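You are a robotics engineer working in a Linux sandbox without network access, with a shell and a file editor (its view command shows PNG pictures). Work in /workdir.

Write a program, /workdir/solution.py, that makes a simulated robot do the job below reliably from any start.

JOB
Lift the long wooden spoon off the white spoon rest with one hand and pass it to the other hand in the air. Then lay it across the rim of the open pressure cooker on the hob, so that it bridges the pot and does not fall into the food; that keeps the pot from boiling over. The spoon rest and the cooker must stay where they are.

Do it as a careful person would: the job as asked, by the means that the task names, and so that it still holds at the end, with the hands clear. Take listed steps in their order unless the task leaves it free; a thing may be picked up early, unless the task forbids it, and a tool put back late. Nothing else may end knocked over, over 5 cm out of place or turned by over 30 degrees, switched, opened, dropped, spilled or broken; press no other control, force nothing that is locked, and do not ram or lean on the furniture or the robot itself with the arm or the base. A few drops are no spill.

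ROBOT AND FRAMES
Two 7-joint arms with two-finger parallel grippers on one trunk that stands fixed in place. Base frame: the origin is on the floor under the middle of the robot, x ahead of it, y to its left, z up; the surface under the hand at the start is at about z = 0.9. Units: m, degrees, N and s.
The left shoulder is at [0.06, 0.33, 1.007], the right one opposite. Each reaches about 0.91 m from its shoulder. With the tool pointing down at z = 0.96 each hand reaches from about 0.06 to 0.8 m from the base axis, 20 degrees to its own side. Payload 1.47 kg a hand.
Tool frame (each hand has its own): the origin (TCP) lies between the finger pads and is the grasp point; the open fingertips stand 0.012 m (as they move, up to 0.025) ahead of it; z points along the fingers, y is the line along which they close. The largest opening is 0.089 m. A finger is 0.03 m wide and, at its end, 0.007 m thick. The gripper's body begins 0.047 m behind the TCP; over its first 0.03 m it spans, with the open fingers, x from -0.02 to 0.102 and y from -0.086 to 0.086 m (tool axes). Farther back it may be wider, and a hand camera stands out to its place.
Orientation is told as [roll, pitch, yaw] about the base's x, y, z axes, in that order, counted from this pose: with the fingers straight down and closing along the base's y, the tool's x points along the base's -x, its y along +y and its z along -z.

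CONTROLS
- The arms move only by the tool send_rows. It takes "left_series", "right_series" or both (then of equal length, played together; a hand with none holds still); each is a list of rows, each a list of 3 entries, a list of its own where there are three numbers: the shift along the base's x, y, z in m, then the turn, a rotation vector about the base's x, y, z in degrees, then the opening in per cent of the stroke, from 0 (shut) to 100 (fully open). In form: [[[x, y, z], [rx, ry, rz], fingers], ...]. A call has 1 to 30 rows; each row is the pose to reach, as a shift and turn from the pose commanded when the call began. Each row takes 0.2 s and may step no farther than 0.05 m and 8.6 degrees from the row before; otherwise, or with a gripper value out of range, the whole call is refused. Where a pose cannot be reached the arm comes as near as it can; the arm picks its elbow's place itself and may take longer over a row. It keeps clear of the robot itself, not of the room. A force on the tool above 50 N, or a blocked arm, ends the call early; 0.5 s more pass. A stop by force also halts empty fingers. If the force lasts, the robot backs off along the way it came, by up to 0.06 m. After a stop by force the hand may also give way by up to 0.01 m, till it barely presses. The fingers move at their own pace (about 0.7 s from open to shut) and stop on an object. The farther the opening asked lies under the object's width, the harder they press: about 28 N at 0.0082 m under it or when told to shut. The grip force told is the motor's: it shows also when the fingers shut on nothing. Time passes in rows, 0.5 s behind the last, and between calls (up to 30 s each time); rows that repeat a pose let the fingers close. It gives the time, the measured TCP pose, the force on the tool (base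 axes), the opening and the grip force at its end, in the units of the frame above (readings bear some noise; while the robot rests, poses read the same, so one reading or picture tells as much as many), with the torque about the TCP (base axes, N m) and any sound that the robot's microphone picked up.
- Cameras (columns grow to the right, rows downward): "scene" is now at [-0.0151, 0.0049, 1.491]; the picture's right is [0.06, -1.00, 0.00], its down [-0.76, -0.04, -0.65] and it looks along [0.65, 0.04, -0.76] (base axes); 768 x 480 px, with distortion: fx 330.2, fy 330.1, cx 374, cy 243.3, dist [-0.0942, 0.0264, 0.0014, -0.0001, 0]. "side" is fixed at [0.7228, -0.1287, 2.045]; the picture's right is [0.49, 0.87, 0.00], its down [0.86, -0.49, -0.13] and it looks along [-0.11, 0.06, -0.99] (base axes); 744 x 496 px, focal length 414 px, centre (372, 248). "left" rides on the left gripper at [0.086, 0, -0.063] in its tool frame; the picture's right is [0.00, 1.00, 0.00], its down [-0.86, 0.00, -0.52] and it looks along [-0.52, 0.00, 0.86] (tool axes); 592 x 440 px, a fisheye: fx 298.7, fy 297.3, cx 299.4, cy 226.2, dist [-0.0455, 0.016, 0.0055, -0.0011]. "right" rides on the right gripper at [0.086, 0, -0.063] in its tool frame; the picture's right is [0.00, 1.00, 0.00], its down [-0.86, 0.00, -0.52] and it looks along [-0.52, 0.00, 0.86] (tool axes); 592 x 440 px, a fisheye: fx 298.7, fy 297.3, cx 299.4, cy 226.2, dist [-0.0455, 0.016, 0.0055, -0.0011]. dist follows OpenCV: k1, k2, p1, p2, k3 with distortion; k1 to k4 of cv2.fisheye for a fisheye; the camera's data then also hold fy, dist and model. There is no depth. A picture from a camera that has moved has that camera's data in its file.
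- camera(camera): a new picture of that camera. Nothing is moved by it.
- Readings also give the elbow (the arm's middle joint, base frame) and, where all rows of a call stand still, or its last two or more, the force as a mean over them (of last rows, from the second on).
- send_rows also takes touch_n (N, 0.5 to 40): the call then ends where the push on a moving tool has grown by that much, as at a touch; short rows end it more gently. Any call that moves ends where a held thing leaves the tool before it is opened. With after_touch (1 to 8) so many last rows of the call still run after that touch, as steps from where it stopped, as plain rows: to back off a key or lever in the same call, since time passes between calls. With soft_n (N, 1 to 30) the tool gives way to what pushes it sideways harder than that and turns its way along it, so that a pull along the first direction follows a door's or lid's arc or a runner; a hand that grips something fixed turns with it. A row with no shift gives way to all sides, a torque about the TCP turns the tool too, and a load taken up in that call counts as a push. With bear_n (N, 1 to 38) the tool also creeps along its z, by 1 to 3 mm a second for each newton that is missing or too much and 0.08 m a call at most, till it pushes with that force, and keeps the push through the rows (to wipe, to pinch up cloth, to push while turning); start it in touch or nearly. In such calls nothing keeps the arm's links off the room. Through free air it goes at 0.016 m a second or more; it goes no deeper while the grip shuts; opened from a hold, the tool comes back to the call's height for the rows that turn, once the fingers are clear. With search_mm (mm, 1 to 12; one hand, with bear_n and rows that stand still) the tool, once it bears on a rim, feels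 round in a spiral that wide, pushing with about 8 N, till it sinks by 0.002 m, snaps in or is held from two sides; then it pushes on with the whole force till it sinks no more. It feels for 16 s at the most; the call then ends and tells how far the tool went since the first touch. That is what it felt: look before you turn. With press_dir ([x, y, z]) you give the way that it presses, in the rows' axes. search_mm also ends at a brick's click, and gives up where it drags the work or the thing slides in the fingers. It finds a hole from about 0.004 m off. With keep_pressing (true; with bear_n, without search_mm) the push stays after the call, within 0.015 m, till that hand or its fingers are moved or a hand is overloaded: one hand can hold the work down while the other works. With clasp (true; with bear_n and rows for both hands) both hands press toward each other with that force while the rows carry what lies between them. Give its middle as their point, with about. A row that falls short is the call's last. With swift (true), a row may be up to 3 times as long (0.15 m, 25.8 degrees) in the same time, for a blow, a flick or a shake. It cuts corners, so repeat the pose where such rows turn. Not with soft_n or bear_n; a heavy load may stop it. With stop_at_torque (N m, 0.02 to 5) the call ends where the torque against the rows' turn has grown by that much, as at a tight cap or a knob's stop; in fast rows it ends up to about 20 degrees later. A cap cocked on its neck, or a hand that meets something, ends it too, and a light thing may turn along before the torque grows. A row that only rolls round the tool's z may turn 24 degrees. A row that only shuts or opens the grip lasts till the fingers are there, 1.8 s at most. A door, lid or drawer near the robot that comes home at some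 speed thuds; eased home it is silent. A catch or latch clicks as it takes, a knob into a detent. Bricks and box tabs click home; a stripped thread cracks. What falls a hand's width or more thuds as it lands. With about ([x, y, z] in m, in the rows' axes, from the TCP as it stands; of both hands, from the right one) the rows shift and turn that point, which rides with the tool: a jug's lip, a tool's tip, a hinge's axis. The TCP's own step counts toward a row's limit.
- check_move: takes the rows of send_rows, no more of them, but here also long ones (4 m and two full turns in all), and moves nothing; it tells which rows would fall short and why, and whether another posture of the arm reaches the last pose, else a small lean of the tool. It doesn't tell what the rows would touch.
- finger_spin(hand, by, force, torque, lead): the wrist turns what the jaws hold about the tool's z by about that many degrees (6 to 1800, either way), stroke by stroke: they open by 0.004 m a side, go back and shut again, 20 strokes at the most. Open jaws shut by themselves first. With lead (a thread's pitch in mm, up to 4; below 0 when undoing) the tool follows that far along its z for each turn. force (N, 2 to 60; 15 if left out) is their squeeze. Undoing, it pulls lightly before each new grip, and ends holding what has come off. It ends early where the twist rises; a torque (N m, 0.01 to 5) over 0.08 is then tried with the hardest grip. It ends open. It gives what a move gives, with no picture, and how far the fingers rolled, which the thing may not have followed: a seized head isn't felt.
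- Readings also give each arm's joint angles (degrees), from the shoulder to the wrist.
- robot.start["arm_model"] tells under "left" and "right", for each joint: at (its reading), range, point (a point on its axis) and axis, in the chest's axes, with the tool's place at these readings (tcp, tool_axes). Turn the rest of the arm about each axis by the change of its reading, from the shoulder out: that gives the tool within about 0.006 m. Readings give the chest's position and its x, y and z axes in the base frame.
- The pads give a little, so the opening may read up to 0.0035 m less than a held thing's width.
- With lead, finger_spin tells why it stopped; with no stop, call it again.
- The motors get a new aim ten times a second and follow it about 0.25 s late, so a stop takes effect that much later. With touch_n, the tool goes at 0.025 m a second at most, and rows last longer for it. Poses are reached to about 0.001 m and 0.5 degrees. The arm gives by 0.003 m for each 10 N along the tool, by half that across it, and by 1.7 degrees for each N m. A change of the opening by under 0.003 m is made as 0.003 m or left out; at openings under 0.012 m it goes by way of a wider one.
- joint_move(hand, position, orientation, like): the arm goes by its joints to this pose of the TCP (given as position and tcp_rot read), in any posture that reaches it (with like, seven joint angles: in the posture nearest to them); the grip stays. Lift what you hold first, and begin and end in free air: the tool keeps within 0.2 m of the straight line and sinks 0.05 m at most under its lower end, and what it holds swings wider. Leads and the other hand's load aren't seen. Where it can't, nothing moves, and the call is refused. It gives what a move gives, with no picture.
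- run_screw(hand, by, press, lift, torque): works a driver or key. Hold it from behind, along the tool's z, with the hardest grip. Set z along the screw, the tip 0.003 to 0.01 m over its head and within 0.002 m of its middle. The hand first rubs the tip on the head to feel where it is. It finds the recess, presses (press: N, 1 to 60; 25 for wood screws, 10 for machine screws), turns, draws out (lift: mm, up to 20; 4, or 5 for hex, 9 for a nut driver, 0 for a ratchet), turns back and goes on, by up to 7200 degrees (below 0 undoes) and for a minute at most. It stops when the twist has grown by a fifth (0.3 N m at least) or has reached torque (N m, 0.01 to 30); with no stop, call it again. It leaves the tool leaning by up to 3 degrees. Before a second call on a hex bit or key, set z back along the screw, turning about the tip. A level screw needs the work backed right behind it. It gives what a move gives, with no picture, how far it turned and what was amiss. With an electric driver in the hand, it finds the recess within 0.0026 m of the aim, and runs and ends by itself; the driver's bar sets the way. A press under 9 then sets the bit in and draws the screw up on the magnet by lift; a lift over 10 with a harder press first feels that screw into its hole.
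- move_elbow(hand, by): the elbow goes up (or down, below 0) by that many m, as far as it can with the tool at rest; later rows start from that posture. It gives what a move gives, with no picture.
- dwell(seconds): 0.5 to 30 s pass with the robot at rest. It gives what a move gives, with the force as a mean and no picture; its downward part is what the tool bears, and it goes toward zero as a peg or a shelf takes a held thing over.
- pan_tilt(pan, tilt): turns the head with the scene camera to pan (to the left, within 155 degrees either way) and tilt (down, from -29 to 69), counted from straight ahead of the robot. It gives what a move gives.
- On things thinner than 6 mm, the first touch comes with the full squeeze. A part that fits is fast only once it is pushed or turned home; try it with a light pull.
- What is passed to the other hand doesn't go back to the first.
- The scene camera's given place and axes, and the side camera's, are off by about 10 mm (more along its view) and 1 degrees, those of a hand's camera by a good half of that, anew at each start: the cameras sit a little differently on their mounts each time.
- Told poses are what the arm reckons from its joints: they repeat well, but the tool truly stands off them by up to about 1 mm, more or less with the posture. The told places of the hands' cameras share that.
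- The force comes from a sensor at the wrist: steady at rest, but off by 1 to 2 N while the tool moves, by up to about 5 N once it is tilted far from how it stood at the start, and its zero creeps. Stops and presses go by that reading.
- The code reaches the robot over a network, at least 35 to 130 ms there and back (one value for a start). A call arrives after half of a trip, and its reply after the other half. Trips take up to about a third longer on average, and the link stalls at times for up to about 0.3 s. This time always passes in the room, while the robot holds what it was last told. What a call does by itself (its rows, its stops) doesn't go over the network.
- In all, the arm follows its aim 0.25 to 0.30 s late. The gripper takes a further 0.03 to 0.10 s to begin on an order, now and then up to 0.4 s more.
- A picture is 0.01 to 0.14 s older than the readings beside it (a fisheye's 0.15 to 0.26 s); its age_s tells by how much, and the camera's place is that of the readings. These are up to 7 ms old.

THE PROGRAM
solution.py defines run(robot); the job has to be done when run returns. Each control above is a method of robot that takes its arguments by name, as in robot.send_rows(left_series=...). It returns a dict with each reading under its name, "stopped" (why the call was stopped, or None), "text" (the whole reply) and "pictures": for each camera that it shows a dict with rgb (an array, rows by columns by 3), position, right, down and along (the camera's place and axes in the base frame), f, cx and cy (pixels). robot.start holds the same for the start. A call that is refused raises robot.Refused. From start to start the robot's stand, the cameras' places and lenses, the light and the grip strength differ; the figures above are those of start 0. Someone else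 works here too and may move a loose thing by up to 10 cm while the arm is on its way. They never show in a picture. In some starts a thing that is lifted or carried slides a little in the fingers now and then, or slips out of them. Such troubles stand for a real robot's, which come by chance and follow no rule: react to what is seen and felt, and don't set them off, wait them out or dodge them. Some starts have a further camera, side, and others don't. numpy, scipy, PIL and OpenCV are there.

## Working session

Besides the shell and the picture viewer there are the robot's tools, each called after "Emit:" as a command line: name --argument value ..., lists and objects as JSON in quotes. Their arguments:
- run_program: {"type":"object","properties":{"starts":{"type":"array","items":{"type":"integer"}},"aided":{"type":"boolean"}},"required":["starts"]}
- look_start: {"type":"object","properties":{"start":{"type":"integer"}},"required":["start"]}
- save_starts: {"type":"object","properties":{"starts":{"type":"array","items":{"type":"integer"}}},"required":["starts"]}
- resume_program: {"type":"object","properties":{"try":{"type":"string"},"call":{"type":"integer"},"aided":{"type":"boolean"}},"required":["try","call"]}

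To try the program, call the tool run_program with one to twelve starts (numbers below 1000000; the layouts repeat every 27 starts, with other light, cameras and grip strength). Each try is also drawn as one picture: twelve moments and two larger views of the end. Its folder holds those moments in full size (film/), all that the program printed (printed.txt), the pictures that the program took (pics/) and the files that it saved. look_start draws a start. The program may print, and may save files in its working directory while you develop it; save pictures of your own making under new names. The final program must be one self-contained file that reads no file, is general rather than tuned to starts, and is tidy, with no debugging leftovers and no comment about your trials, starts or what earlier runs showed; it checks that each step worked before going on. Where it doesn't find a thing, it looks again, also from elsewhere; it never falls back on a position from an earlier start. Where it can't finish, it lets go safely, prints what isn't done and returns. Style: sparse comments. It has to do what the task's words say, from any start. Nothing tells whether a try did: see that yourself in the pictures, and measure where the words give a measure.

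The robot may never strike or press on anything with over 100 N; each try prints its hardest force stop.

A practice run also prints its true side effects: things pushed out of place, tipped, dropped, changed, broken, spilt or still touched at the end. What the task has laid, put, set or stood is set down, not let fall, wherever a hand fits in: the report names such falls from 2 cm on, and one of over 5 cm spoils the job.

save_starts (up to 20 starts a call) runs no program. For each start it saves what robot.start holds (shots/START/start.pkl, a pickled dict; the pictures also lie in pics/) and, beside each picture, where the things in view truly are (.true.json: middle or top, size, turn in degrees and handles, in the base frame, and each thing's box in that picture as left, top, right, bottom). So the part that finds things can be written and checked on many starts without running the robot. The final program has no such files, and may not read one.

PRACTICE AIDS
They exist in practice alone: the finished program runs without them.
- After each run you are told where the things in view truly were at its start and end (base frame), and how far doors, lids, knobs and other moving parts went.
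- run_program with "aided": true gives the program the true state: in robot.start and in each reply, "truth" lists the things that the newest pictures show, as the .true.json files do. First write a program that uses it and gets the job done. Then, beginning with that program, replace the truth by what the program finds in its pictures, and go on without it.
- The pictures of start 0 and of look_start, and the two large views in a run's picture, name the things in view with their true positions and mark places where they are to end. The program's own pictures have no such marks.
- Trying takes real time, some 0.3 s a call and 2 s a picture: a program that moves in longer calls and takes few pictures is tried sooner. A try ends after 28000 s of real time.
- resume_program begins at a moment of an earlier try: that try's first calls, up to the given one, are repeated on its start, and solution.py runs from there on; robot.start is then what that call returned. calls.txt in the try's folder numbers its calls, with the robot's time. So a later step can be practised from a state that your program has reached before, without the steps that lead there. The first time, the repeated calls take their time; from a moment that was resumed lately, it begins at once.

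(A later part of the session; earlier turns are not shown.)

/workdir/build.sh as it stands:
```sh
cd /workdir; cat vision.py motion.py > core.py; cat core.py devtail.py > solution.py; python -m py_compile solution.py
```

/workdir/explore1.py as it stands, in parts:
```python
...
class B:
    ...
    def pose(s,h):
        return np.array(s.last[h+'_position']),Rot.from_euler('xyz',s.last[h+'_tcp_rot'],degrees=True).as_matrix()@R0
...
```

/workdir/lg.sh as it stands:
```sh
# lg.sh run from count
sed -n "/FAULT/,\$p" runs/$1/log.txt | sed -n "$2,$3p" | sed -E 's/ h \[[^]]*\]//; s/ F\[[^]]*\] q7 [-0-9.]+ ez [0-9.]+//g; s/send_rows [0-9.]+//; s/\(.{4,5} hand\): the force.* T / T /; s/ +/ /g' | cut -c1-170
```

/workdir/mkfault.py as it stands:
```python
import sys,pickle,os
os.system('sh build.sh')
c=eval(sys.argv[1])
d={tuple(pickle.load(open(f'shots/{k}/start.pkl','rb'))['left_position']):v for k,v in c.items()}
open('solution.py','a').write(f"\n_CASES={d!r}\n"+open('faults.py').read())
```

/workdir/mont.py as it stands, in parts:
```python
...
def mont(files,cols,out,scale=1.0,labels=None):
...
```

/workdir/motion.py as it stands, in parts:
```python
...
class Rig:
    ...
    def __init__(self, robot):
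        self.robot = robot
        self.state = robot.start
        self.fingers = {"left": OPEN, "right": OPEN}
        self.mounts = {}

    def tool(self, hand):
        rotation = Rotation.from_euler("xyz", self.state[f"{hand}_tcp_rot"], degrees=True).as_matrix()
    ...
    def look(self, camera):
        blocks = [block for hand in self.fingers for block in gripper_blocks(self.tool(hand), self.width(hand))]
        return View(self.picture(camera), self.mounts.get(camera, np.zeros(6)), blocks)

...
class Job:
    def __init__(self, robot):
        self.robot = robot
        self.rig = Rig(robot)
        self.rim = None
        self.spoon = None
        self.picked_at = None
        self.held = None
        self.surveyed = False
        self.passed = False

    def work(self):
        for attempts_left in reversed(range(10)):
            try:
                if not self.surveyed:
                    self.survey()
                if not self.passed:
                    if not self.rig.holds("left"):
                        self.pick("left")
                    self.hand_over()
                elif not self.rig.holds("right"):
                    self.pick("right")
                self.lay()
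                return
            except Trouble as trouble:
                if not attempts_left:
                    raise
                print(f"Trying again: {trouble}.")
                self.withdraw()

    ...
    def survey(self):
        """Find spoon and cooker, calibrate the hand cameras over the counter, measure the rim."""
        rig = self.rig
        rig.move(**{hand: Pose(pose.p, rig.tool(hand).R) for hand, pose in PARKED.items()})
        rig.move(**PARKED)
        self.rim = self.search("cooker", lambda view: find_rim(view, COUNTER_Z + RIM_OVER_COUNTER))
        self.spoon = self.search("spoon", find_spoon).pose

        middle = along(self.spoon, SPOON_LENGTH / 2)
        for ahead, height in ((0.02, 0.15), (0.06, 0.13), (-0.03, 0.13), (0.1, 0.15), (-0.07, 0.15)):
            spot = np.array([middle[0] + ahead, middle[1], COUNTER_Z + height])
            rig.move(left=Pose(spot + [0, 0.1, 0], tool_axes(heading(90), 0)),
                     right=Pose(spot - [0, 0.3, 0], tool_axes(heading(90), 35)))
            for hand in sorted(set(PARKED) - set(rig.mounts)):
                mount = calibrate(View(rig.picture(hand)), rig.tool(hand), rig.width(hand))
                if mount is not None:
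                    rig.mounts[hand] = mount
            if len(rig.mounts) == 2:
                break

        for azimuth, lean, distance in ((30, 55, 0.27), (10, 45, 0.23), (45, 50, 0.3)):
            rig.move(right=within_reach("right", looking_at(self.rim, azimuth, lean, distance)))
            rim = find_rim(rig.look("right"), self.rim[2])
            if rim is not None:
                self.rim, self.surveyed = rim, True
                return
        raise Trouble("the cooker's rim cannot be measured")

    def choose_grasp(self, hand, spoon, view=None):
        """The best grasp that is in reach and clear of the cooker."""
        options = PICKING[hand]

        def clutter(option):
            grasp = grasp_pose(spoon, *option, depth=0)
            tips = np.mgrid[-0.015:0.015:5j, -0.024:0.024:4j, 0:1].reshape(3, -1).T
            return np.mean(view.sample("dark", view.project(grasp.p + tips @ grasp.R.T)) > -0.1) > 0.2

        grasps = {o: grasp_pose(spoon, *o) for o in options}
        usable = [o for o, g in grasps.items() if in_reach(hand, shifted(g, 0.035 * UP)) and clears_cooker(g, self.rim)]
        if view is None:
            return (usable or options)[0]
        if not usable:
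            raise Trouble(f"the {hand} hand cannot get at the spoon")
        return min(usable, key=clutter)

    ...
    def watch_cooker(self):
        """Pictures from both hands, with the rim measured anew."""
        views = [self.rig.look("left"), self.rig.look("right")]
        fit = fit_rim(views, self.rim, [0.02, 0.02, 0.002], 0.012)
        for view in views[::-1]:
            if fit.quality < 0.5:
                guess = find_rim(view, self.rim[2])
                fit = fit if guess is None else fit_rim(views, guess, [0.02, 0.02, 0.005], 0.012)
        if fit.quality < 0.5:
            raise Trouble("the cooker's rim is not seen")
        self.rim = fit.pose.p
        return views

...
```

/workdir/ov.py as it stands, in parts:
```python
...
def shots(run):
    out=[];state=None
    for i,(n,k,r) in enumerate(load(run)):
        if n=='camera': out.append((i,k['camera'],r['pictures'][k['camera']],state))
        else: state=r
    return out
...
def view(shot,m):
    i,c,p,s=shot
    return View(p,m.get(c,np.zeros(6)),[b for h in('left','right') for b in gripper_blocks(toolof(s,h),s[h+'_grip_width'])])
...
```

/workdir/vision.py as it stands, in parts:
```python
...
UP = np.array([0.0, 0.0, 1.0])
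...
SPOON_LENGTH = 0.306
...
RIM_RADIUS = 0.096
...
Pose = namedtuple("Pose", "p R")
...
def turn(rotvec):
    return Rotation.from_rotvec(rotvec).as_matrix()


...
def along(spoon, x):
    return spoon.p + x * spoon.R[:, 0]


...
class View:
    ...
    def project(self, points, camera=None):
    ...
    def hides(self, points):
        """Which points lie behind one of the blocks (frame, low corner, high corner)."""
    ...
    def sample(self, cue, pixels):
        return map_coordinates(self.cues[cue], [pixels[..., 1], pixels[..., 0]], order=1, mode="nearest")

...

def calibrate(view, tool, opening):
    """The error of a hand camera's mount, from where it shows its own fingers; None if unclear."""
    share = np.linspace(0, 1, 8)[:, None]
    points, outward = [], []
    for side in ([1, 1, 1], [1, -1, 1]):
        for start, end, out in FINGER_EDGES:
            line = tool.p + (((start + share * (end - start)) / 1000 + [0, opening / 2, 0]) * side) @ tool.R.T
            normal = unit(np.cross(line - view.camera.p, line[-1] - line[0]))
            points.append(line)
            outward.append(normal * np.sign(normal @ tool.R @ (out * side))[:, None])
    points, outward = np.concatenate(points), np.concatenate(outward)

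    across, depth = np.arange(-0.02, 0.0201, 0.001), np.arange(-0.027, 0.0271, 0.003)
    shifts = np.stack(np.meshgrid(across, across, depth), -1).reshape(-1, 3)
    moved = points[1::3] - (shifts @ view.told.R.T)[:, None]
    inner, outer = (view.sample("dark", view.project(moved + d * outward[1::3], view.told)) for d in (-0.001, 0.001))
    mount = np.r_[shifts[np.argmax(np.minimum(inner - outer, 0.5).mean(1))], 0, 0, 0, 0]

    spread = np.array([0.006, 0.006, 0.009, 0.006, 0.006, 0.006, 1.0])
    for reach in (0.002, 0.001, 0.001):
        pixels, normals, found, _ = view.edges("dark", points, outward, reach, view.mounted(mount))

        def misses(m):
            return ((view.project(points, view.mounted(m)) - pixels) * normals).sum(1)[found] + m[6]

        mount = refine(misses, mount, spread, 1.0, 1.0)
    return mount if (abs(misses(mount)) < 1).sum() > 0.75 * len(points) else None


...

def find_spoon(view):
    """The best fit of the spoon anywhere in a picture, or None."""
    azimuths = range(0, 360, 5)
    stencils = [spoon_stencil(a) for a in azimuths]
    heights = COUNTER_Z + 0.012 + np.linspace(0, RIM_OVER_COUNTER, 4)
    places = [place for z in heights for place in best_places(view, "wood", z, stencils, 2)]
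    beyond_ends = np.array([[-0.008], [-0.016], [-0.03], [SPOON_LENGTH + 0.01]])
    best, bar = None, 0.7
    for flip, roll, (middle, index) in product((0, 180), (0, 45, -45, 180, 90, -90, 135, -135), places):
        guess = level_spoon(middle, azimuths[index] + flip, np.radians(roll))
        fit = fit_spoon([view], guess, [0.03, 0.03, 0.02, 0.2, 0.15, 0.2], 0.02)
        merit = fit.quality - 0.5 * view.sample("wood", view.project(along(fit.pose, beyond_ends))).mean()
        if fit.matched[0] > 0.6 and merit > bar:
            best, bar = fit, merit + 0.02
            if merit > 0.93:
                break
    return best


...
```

```bash
cd /workdir; python - <<'E'
s=open('vision.py').read()
s=s.replace('''def calibrate(view''','''def cooker_blocks(rim):
    """Boxes for the cooker's wall."""
    low, high = np.array([[RIM_RADIUS + 0.004, -0.028, -0.11], [RIM_RADIUS + 0.006, 0.028, -0.012]])
    return [(Pose(rim, turn(UP * angle)), low, high) for angle in np.radians(range(0, 360, 30))]


def calibrate(view''')
s=s.replace('''def find_spoon(view):''','''def stray_wood(view, spoon):
    """How much wood shows where a spoon in that pose would show none."""
    beyond_ends = along(spoon, np.array([[-0.008], [-0.016], [-0.03], [SPOON_LENGTH + 0.01]]))
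    axis = along(spoon, np.linspace([0], [SPOON_LENGTH], 30))
    return (0.5 * view.sample("wood", view.project(beyond_ends)).mean()
            + (view.sample("wood", view.project(axis)) * view.hides(axis)).mean())


def find_spoon(view):''')
s=s.replace('''    beyond_ends = np.array([[-0.008], [-0.016], [-0.03], [SPOON_LENGTH + 0.01]])
    best, bar''','''    best, bar''')
s=s.replace('''fit.quality - 0.5 * view.sample("wood", view.project(along(fit.pose, beyond_ends))).mean()''','''fit.quality - stray_wood(view, fit.pose)''')
open('vision.py','w').write(s)
s=open('motion.py').read()
s=s.replace('''        self.mounts = {}
''','''        self.mounts = {}
        self.walls = []
''')
s=s.replace('''np.zeros(6)), blocks)''','''np.zeros(6)), blocks + self.walls)''')
s=s.replace('''                self.rim, self.surveyed = rim, True
''','''                self.note_rim(rim)
''')
s=s.replace('''        self.surveyed = False
''','''        self.surveyed = False
''')
s=s.replace('''                    self.survey()
''','''                    self.survey()
                    self.surveyed = True
''')
s=s.replace('''        self.rim = fit.pose.p
''','''        self.note_rim(fit.pose.p)
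''')
s=s.replace('''    def choose_grasp(self''','''    def note_rim(self, rim):
        self.rim, self.rig.walls = rim, cooker_blocks(rim)

    def choose_grasp(self''')
open('motion.py','w').write(s)
E
sh build.sh; python replay.py core '014_*'; python mkfault.py "{0:{'drop':('right','lay',2,1.0)},1:{'drop':('right','lay',2,0.85)},2:{'drop':('right','lay',2,0.75)},3:{'drop':('right','lay',2,0.68)}}"; python -m py_compile solution.py
```

```text
14.100003 S 100 94 99 94 84 89 97 R 95/+1 85/-2 83/-1 G [1 4] [-1  1]  Done
14.250117 S 100 97 99 97 94 88 98 R 97/+0 86/-0 80/+1 G [2 2] [-2  0]  Done
14.431290 S 99 80 100 93 89 87 99 R 97/+1 85/-0 83/+1 G [2 2] [-3  0]  Done
14.777001 S 95 89 100 89 88 85 99 R 88/+2 82/+2 85/+2 G [-1 -1] [-5 -2]  Done
14.900055 S 95 92 100 96 93 87 99 R 98/+0 85/-1 82/-0 G [1 1] [-4 -1]  Done
14.999998 S 93 90 100 100 91 85 97 R 95/+1 86/+0 85/+0 G [-1 -1] [-3 -1]  Done
```

```bash
cd /workdir; grep -c "cooker_blocks" solution.py; grep "^_CASES" solution.py
```

```text
2
_CASES={(0.3676, 0.1337, 1.2): {'drop': ('right', 'lay', 2, 1.0)}, (0.3746, 0.1149, 1.2157): {'drop': ('right', 'lay', 2, 0.85)}, (0.3646, 0.1431, 1.1909): {'drop': ('right', 'lay', 2, 0.75)}, (0.3533, 0.1691, 1.2008): {'drop': ('right', 'lay', 2, 0.68)}}
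```

Emit:
run_program --starts '[0,1,2,3]' --aided true

```text
start 0: the program ran to its end; ended at 92 s after 57 calls; force stops 0; side effects: none; picture: runs/015_start0/film.png
truly, at the start (base frame, m): wooden spoon middle [0.479, 0.139, 0.917], turned -90.0 degrees; pressure cooker middle [0.777, -0.236, 0.989], turned -105.0 degrees; spoon rest middle [0.48, 0.1, 0.914], turned -90.0 degrees; front left burner knob middle [0.681, 0.065, 0.921], turned to 0.0 degrees (shut 0.0, open 165.0); back left burner knob middle [0.681, -0.023, 0.921], turned to 0.0 degrees (shut 0.0, open 165.0)
truly, at the end (base frame, m): wooden spoon middle [0.801, -0.148, 1.042], turned -146.0 degrees; pressure cooker middle [0.777, -0.236, 0.989], turned -105.0 degrees; whistle weight middle [0.5, -0.57, 0.973], turned -90.0 degrees; kitchen scale tare button middle [0.404, 0.595, 0.919], slid to -0.0 (shut 0.0, open 0.002); pressure cooker lid middle [0.5, -0.656, 0.938], turned -90.0 degrees; kitchen scale middle [0.49, 0.65, 0.909], turned -90.0 degrees; milk pan middle [0.725, 0.41, 0.949], turned 82.0 degrees
truly, parts that move: front left burner knob turns from 0 (shut) to 165 (open) degrees: 0 at the start, 0 to 0 on the way, 0 at the end; back left burner knob turns from 0 (shut) to 165 (open) degrees: 0 at the start, 0 to 0 on the way, 0 at the end; kitchen scale tare button slides from 0 (shut) to 2 (open) mm: -0 at the start, -0 to -0 on the way, -0 at the end; front right burner knob turns from 0 (shut) to 165 (open) degrees: 0 at the start, 0 to 0 on the way, 0 at the end; back right burner knob turns from 0 (shut) to 165 (open) degrees: 0 at the start, 0 to 0 on the way, 0 at the end; top pan unit pan drawer slides from 0 (shut) to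 475 (open) mm: 0 at the start, 0 to 0 on the way, 0 at the end; top drawer unit drawer slides from 0 (shut) to 475 (open) mm: 0 at the start, 0 to 0 on the way, 0 at the end; store unit drawer slides from 0 (shut) to 475 (open) mm: 0 at the start, 0 to 0 on the way, 0 at the end
Trying again: the spoon slipped out of the right hand.
Done: the spoon was passed from hand to hand and bridges the cooker.

start 1: the program ran to its end; ended at 136 s after 70 calls; force stops 0; side effects: none; picture: runs/015_start1/film.png
truly, at the start (base frame, m): wooden spoon middle [0.379, 0.139, 0.917], turned -90.0 degrees; pressure cooker middle [0.677, -0.236, 0.989], turned -105.0 degrees; spoon rest middle [0.38, 0.1, 0.914], turned -90.0 degrees; front left burner knob middle [0.581, 0.065, 0.921], turned to 0.0 degrees (shut 0.0, open 165.0); front right burner knob middle [0.581, -0.199, 0.921], turned to 0.0 degrees (shut 0.0, open 165.0); back left burner knob middle [0.581, -0.023, 0.921], turned to 0.0 degrees (shut 0.0, open 165.0); back right burner knob middle [0.581, -0.111, 0.921], turned to 0.0 degrees (shut 0.0, open 165.0); milk pan middle [0.625, 0.41, 0.949], turned 82.0 degrees
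truly, at the end (base frame, m): wooden spoon middle [0.655, -0.099, 1.04], turned -139.0 degrees; pressure cooker middle [0.677, -0.236, 0.989], turned -105.0 degrees; whistle weight middle [0.4, -0.57, 0.973], turned -90.0 degrees; pressure cooker lid middle [0.4, -0.656, 0.938], turned -90.0 degrees; milk pan middle [0.625, 0.41, 0.949], turned 82.0 degrees; kitchen scale middle [0.39, 0.65, 0.909], turned -90.0 degrees; front right burner knob middle [0.581, -0.199, 0.921], turned to 0.0 degrees (shut 0.0, open 165.0); top drawer unit drawer middle [0.487, -0.35, 0.78], slid to 0.0 (shut 0.0, open 0.475); spoon rest middle [0.38, 0.1, 0.914], turned -90.0 degrees
truly, parts that move: front left burner knob turns from 0 (shut) to 165 (open) degrees: 0 at the start, 0 to 0 on the way, 0 at the end; front right burner knob turns from 0 (shut) to 165 (open) degrees: 0 at the start, 0 to 0 on the way, 0 at the end; back left burner knob turns from 0 (shut) to 165 (open) degrees: 0 at the start, 0 to 0 on the way, 0 at the end; back right burner knob turns from 0 (shut) to 165 (open) degrees: 0 at the start, 0 to 0 on the way, 0 at the end; kitchen scale tare button slides from 0 (shut) to 2 (open) mm: -0 at the start, -0 to -0 on the way, -0 at the end; top drawer unit drawer slides from 0 (shut) to 475 (open) mm: 0 at the start, 0 to 0 on the way, 0 at the end; top pan unit pan drawer slides from 0 (shut) to 475 (open) mm: 0 at the start, 0 to 0 on the way, 0 at the end; store unit drawer slides from 0 (shut) to 475 (open) mm: 0 at the start, 0 to 0 on the way, 0 at the end
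Trying again: the spoon slipped out of the right hand.
Trying again: the right hand cannot get at the spoon.
Trying again: the right hand cannot get at the spoon.
Trying again: the right hand cannot get at the spoon.
Trying again: the right hand cannot get at the spoon.
Trying again: the right hand cannot get at the spoon.
Trying again: the right hand cannot get at the spoon.
Trying again: the right hand cannot get at the spoon.
Trying again: the right hand cannot get at the spoon.
Not done: laying the spoon across the cooker (the right hand cannot get at the spoon).

start 2: the program ran to its end; ended at 298 s after 169 calls; force stops 0; side effects: knob small was changed; picture: runs/015_start2/film.png
truly, at the start (base frame, m): wooden spoon middle [0.429, 0.139, 0.917], turned -90.0 degrees; pressure cooker middle [0.727, -0.236, 0.989], turned -105.0 degrees; spoon rest middle [0.43, 0.1, 0.914], turned -90.0 degrees; front left burner knob middle [0.631, 0.065, 0.921], turned to 0.0 degrees (shut 0.0, open 165.0); back left burner knob middle [0.631, -0.023, 0.921], turned to 0.0 degrees (shut 0.0, open 165.0); front right burner knob middle [0.631, -0.199, 0.921], turned to 0.0 degrees (shut 0.0, open 165.0); back right burner knob middle [0.631, -0.111, 0.921], turned to 0.0 degrees (shut 0.0, open 165.0); top pan unit pan drawer middle [0.538, 0.15, 0.78], slid to 0.0 (shut 0.0, open 0.475)
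truly, at the end (base frame, m): wooden spoon middle [0.622, 0.046, 0.929], turned 172.0 degrees; pressure cooker middle [0.727, -0.236, 0.989], turned -105.0 degrees; whistle weight middle [0.45, -0.57, 0.973], turned -90.0 degrees; kitchen scale tare button middle [0.354, 0.595, 0.919], slid to -0.0 (shut 0.0, open 0.002); pressure cooker lid middle [0.45, -0.656, 0.938], turned -90.0 degrees; kitchen scale middle [0.44, 0.65, 0.909], turned -90.0 degrees; milk pan middle [0.675, 0.41, 0.949], turned 82.0 degrees; front right burner knob middle [0.631, -0.199, 0.921], turned to 0.0 degrees (shut 0.0, open 165.0); spoon rest middle [0.434, 0.1, 0.914], turned -90.0 degrees
truly, parts that move: front left burner knob turns from 0 (shut) to 165 (open) degrees: 0 at the start, 0 to 24.8 on the way, 24.8 at the end; back left burner knob turns from 0 (shut) to 165 (open) degrees: 0 at the start, 0 to 0 on the way, 0 at the end; front right burner knob turns from 0 (shut) to 165 (open) degrees: 0 at the start, 0 to 0 on the way, 0 at the end; back right burner knob turns from 0 (shut) to 165 (open) degrees: 0 at the start, 0 to 0 on the way, 0 at the end; top pan unit pan drawer slides from 0 (shut) to 475 (open) mm: 0 at the start, 0 to 0 on the way, 0 at the end; kitchen scale tare button slides from 0 (shut) to 2 (open) mm: -0 at the start, -0 to -0 on the way, -0 at the end; top drawer unit drawer slides from 0 (shut) to 475 (open) mm: 0 at the start, 0 to 0 on the way, 0 at the end; store unit drawer slides from 0 (shut) to 475 (open) mm: 0 at the start, 0 to 0 on the way, 0 at the end
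Trying again: the spoon slipped out of the right hand.
Trying again: the fingers met something above the handle.
Trying again: the fingers met something above the handle.
Trying again: the fingers met something above the handle.
Trying again: the fingers met something above the handle.
Trying again: the fingers met something above the handle.
Trying again: the fingers met something above the handle.
Trying again: the fingers met something above the handle.
Trying again: the fingers met something above the handle.
Not done: laying the spoon across the cooker (the fingers met something above the handle).

start 3: the program ran to its end; ended at 133 s after 70 calls; force stops 0; side effects: none; picture: runs/015_start3/film.png
truly, at the start (base frame, m): wooden spoon middle [0.479, 0.139, 0.917], turned -90.0 degrees; pressure cooker middle [0.777, -0.236, 0.989], turned -105.0 degrees; spoon rest middle [0.48, 0.1, 0.914], turned -90.0 degrees; front left burner knob middle [0.681, 0.065, 0.921], turned to 0.0 degrees (shut 0.0, open 165.0)
truly, at the end (base frame, m): wooden spoon middle [0.697, -0.051, 0.928], turned -139.0 degrees; pressure cooker middle [0.777, -0.236, 0.989], turned -105.0 degrees; whistle weight middle [0.5, -0.57, 0.973], turned -90.0 degrees; kitchen scale tare button middle [0.404, 0.595, 0.919], slid to -0.0 (shut 0.0, open 0.002); pressure cooker lid middle [0.5, -0.656, 0.938], turned -90.0 degrees; kitchen scale middle [0.49, 0.65, 0.909], turned -90.0 degrees; milk pan middle [0.725, 0.41, 0.949], turned 82.0 degrees
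truly, parts that move: front left burner knob turns from 0 (shut) to 165 (open) degrees: 0 at the start, 0 to 0 on the way, 0 at the end; kitchen scale tare button slides from 0 (shut) to 2 (open) mm: -0 at the start, -0 to -0 on the way, -0 at the end; front right burner knob turns from 0 (shut) to 165 (open) degrees: 0 at the start, 0 to 0 on the way, 0 at the end; back right burner knob turns from 0 (shut) to 165 (open) degrees: 0 at the start, 0 to 0 on the way, -0 at the end; back left burner knob turns from 0 (shut) to 165 (open) degrees: 0 at the start, 0 to 0.1 on the way, 0.1 at the end; top pan unit pan drawer slides from 0 (shut) to 475 (open) mm: 0 at the start, 0 to 0 on the way, 0 at the end; top drawer unit drawer slides from 0 (shut) to 475 (open) mm: 0 at the start, 0 to 0 on the way, 0 at the end; store unit drawer slides from 0 (shut) to 475 (open) mm: 0 at the start, 0 to 0 on the way, 0 at the end
Trying again: the spoon slipped out of the right hand.
Trying again: the right hand cannot get at the spoon.
Trying again: the right hand cannot get at the spoon.
Trying again: the right hand cannot get at the spoon.
Trying again: the right hand cannot get at the spoon.
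Trying again: the right hand cannot get at the spoon.
Trying again: the right hand cannot get at the spoon.
Trying again: the right hand cannot get at the spoon.
Trying again: the right hand cannot get at the spoon.
Not done: laying the spoon across the cooker (the right hand cannot get at the spoon).
```

```bash
cd /workdir; sh lg.sh 015_start1 2 12; echo; sh lg.sh 015_start2 2 36; echo; sh lg.sh 015_start3 2 12; ls runs/015_start2/pics | grep png | sed -n 15,24p | tr '\n' ' '; cat mont.py
```

```text
31 lay<work l [0.5206, 0.1088, 1.2059] [-1.7, -30.0, -57.6] r [0.657, -0.1088, 1.0844] [0.8, 38.1, -135.6] w 0.0352 0.0 T [0.655, -0.099, 1.04] -139.0 15 [0.717, -0.047, 
32 withdraw<work r [0.657, -0.1088, 1.0844] [0.8, 38.1, -135.6] w 0.0352 0.0361 T [0.655, -0.099, 1.04] -139.0 15 [0.717, -0.047, 1.04]
33 withdraw<work r [0.648, -0.1171, 1.1004] [0.8, 38.2, -135.6] w 0.0352 0.0361 T [0.655, -0.099, 1.04] -139.0 15 [0.717, -0.047, 1.04]
34 withdraw<work l [0.3802, 0.42, 1.1992] [0.1, -0.1, -89.6] r [0.3804, -0.42, 1.1986] [0.0, 10.1, -119.7] w 0.0352 0.0361 T [0.655, -0.099, 1.04] -139.0 15 [0.717, -0.04
 search<pick find_spoon end [0.7584 0.0161 1.0505] mid [ 0.6437 -0.0851 1.0505] rpy [ 7.7 -0. -138.6] [1.] [1.] q 1.00
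36 go_over<inspect r [0.5244, -0.1359, 1.2585] [0.0, 34.6, -157.3] w 0.0352 0.0361 T [0.655, -0.099, 1.04] -139.0 15 [0.717, -0.047, 1.04]
 inspect<pick find_spoon end [0.7721 0.0015 1.033 ] mid [ 0.6559 -0.0978 1.0375] rpy [ 2.5 -1.7 -139.5] [0.93] [0.94] q 0.99
38 withdraw<work l [0.3804, 0.4198, 1.2004] [0.1, 0.0, -90.1] r [0.3808, -0.4176, 1.1999] [0.0, 10.4, -120.1] w 0.0352 0.0361 T [0.655, -0.099, 1.04] -139.0 15 [0.717, -0
 search<pick find_spoon end [0.7585 0.0159 1.0503] mid [ 0.6437 -0.0852 1.0504] rpy [ 7.9 -0.1 -138.6] [0.99] [1.] q 0.99
40 go_over<inspect r [0.5254, -0.1344, 1.2575] [0.1, 34.8, -157.1] w 0.0352 0.0361 T [0.655, -0.099, 1.04] -139.0 15 [0.717, -0.047, 1.04]
 inspect<pick find_spoon end [0.7715 0.0021 1.031 ] mid [ 0.6554 -0.0973 1.0355] rpy [ 2.5 -1.7 -139.4] [0.92] [0.93] q 0.99

31 lay<work l [0.558, 0.1557, 1.1896] [-3.4, -24.9, -63.2] r [0.669, -0.0644, 1.0846] [1.7, 37.6, -127.0] w 0.0352 0.0 heard=thud T [0.622, 0.049, 0.929] 173.0 177 [0.703
32 withdraw<work r [0.669, -0.0644, 1.0846] [1.7, 37.6, -127.0] w 0.0352 0.036 T [0.622, 0.049, 0.929] 173.0 177 [0.703, 0.039, 0.934]
33 withdraw<work r [0.6611, -0.0725, 1.1001] [1.7, 37.6, -126.9] w 0.0352 0.036 T [0.622, 0.049, 0.929] 173.0 177 [0.703, 0.039, 0.934]
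34 withdraw<work l [0.3795, 0.4199, 1.2001] [0.2, -0.1, -89.8] r [0.3803, -0.4207, 1.2001] [0.1, 10.2, -119.9] w 0.0352 0.036 T [0.622, 0.049, 0.929] 173.0 177 [0.703, 0.
 search<pick find_spoon end [0.7069 0.0406 0.988 ] mid [0.5544 0.0535 0.9893] rpy [ 14.4 -0.5 175.2] [0.96] [1.] q 0.96
36 go_over<inspect r [0.4529, -0.0253, 1.1971] [0.0, 34.6, -142.2] w 0.0352 0.036 T [0.622, 0.049, 0.929] 173.0 177 [0.703, 0.039, 0.934]
 inspect<pick find_spoon end [0.7721 0.0333 0.9326] mid [0.6207 0.0516 0.9198] rpy [ -1.3 4.8 173.1] [0.96] [1.] q 0.96
38 go_over<pick r [0.6138, 0.0516, 1.1001] [0.0, 37.0, 173.0] w 0.0352 0.036 T [0.622, 0.049, 0.929] 173.0 177 [0.703, 0.039, 0.934]
39 go_over<pick r [0.6147, 0.053, 0.9811] [0.0, 37.0, 173.0] w 0.0352 0.036 T [0.622, 0.049, 0.929] 173.0 177 [0.703, 0.039, 0.934]
 pick<work fit_spoon end [0.7724 0.0311 0.9378] mid [0.6213 0.0499 0.9232] rpy [ 0.3 5.5 172.9] [0.96 0.75] [1. 0.75] q 0.97
41 pick<work r [0.6141, 0.0519, 0.9648] [-0.3, 37.5, 172.9] w 0.0352 0.0364 T [0.622, 0.049, 0.929] 173.0 177 [0.703, 0.039, 0.934]
42 pick<work r [0.6132, 0.0522, 0.9624] [-0.2, 37.4, 172.9] w 0.0352 0.0364 stopped in row 3 T [0.622, 0.049, 0.929] 173.0 177 [0.703, 0.039, 0.934]
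43 pick<work r [0.6132, 0.0523, 0.9626] [0.0, 37.3, 173.1] w 0.0352 0.0364 T [0.622, 0.049, 0.929] 173.0 177 [0.703, 0.039, 0.934]
44 pick<work r [0.6118, 0.0539, 0.9654] [0.0, 37.2, 173.2] w 0.0352 0.0232 T [0.622, 0.048, 0.929] 172.0 177 [0.703, 0.037, 0.934]
45 pick<work r [0.6118, 0.0541, 0.9654] [-0.3, 37.3, 173.1] w 0.0352 0.0228 stopped in row 3 T [0.622, 0.048, 0.929] 172.0 177 [0.703, 0.037, 0.934]
46 pick<work r [0.6116, 0.054, 0.9658] [-0.1, 37.2, 173.2] w 0.0352 0.0223 T [0.622, 0.048, 0.929] 172.0 177 [0.703, 0.037, 0.934]
47 withdraw<work r [0.6118, 0.0539, 0.967] [-0.1, 37.2, 173.1] w 0.0352 0.0355 T [0.622, 0.048, 0.929] 172.0 177 [0.703, 0.037, 0.934]
48 withdraw<work r [0.5114, 0.0662, 1.0993] [-0.1, 37.2, 173.2] w 0.0352 0.0355 T [0.622, 0.048, 0.929] 172.0 177 [0.703, 0.037, 0.934]
49 withdraw<work l [0.3801, 0.4197, 1.1999] [0.2, -0.1, -89.8] r [0.3801, -0.4204, 1.2001] [-0.2, 10.2, -119.8] w 0.0352 0.0355 T [0.622, 0.048, 0.929] 172.0 177 [0.703, 
 search<pick find_spoon end [0.7101 0.0382 0.9855] mid [0.5577 0.0525 0.9861] rpy [ 13.9 -0.3 174.7] [0.97] [1.] q 0.97
51 go_over<inspect r [0.456, -0.0253, 1.1932] [-0.1, 34.8, -142.6] w 0.0352 0.0355 T [0.622, 0.048, 0.929] 172.0 177 [0.703, 0.037, 0.934]
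 inspect<pick find_spoon end [0.7721 0.0306 0.9347] mid [0.621 0.0502 0.9211] rpy [ -0.8 5.1 172.6] [0.95] [1.] q 0.95
53 go_over<pick r [0.6143, 0.0505, 1.0992] [0.1, 37.2, 172.3] w 0.0352 0.0355 T [0.622, 0.048, 0.929] 172.0 177 [0.703, 0.037, 0.934]
54 go_over<pick r [0.6148, 0.051, 0.9836] [0.1, 37.2, 172.7] w 0.0352 0.0355 T [0.622, 0.048, 0.929] 172.0 177 [0.703, 0.037, 0.934]
 pick<work fit_spoon end [0.7725 0.0284 0.9378] mid [0.6214 0.0483 0.9241] rpy [ 0.6 5.1 172.5] [0.94 0.75] [1. 0.75] q 0.96
56 pick<work r [0.6141, 0.049, 0.9656] [0.2, 37.2, 172.8] w 0.0352 0.0355 T [0.622, 0.048, 0.929] 172.0 177 [0.703, 0.037, 0.934]
57 pick<work r [0.6144, 0.0501, 0.963] [0.2, 37.1, 172.8] w 0.0352 0.0355 stopped in row 3 T [0.622, 0.048, 0.929] 172.0 177 [0.703, 0.037, 0.934]
58 pick<work r [0.6145, 0.0499, 0.9655] [0.2, 37.1, 172.8] w 0.0352 0.0355 T [0.622, 0.048, 0.929] 172.0 177 [0.703, 0.037, 0.934]
59 pick<work r [0.6142, 0.049, 0.9666] [-0.6, 37.1, 171.8] w 0.0352 0.0228 T [0.622, 0.047, 0.929] 172.0 177 [0.703, 0.037, 0.934]
60 pick<work r [0.6141, 0.0488, 0.9667] [-0.5, 37.0, 171.9] w 0.0352 0.0223 stopped in row 3 T [0.622, 0.047, 0.929] 172.0 177 [0.703, 0.037, 0.934]
61 pick<work r [0.6142, 0.0486, 0.9675] [-0.4, 37.1, 171.9] w 0.0352 0.0223 T [0.622, 0.047, 0.929] 172.0 177 [0.703, 0.037, 0.934]
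62 withdraw<work r [0.6142, 0.0486, 0.9677] [-0.4, 37.1, 171.9] w 0.0352 0.0355 T [0.622, 0.047, 0.929] 172.0 177 [0.703, 0.037, 0.934]
63 withdraw<work r [0.515, 0.0617, 1.0998] [-0.4, 37.0, 172.0] w 0.0352 0.0355 T [0.622, 0.047, 0.929] 172.0 177 [0.703, 0.037, 0.934]
64 withdraw<work l [0.3798, 0.42, 1.1999] [0.2, -0.1, -89.8] r [0.3801, -0.4198, 1.2001] [-0.1, 10.0, -119.9] w 0.0352 0.0355 T [0.622, 0.047, 0.929] 172.0 177 [0.703, 0.
 search<pick find_spoon end [0.7091 0.0379 0.9861] mid [0.5568 0.0522 0.987 ] rpy [ 13.8 -0.3 174.6] [0.98] [1.] q 0.98

31 lay<work l [0.6047, 0.1767, 1.1808] [-4.3, -22.6, -65.5] r [0.7019, -0.0443, 1.086] [1.4, 37.7, -123.4] w 0.0353 0.0 heard=thud T [0.697, -0.051, 0.928] -139.0 173 [0.
32 withdraw<work r [0.7019, -0.0443, 1.086] [1.4, 37.7, -123.4] w 0.0353 0.036 T [0.697, -0.051, 0.928] -139.0 173 [0.758, 0.002, 0.936]
33 withdraw<work r [0.6955, -0.0531, 1.1004] [1.4, 37.7, -123.4] w 0.0353 0.036 T [0.697, -0.051, 0.928] -139.0 173 [0.758, 0.002, 0.936]
34 withdraw<work l [0.38, 0.42, 1.2001] [0.3, 0.1, -90.0] r [0.3813, -0.419, 1.1993] [0.1, 10.1, -120.0] w 0.0353 0.036 T [0.697, -0.051, 0.928] -139.0 173 [0.758, 0.002,
 search<pick find_spoon end [0.7858 0.0421 0.9516] mid [ 0.6621 -0.0479 0.9551] rpy [ 173.6 -1.3 -144. ] [1.] [1.] q 1.00
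36 go_over<inspect r [0.5445, -0.1043, 1.1635] [-0.4, 35.0, -155.3] w 0.0353 0.036 T [0.697, -0.051, 0.928] -139.0 173 [0.758, 0.002, 0.936]
 inspect<pick find_spoon end [0.8104 0.0488 0.9508] mid [ 0.6976 -0.0515 0.9259] rpy [ -0.9 9.4 -138.4] [0.98] [1.] q 0.98
38 withdraw<work l [0.38, 0.4203, 1.2] [0.3, 0.1, -90.0] r [0.381, -0.4183, 1.1997] [0.2, 10.0, -119.8] w 0.0353 0.036 T [0.697, -0.051, 0.928] -139.0 173 [0.758, 0.002, 
 search<pick find_spoon end [0.744 0.0399 0.9834] mid [ 0.6155 -0.0425 0.9936] rpy [ -12.1 -3.8 -147.3] [0.94] [1.] q 0.94
40 go_over<inspect r [0.5011, -0.1009, 1.2] [-0.2, 35.2, -152.5] w 0.0353 0.036 T [0.697, -0.051, 0.928] -139.0 173 [0.758, 0.002, 0.936]
 inspect<pick find_spoon end [0.8126 0.0501 0.948 ] mid [ 0.6979 -0.0496 0.9306] rpy [ -6.7 6.5 -139. ] [0.96] [1.] q 0.96
033_right.png 043_scene.png 046_right.png 050_right.png 062_scene.png 065_right.png 068_right.png 081_scene.png 083_right.png 087_right.png import cv2,numpy as np,sys
def mont(files,cols,out,scale=1.0,labels=None):
    ims=[cv2.imread(f) if isinstance(f,str) else f for f in files]
    ims=[cv2.resize(i,None,fx=scale,fy=scale,interpolation=cv2.INTER_AREA if scale<1 else cv2.INTER_CUBIC) for i in ims]
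    h=max(i.shape[0] for i in ims);w=max(i.shape[1] for i in ims)
    rows=(len(ims)+cols-1)//cols
    M=np.zeros((rows*h,cols*w,3),np.uint8)
    for k,i in enumerate(ims):
        r,c=divmod(k,cols)
        i=i.copy()
        if labels: cv2.putText(i,str(labels[k]),(4,16),0,0.5,(0,255,0),1)
        M[r*h:r*h+i.shape[0],c*w:c*w+i.shape[1]]=i
    cv2.imwrite(out,M)
```

```bash
cd /workdir; python - <<'E'
from ov import *
from mont import mont
ims=[]
for run,ids in (('015_start1',[37]),('015_start2',[37,40]),('015_start3',[37])):
    for s in shots(run):
        if s[0] in ids: ims.append(np.asarray(s[2]['rgb'],np.uint8)[:,:,::-1].copy())
mont(ims,2,'v/drops.png')
E
```

```text
(no output)
```

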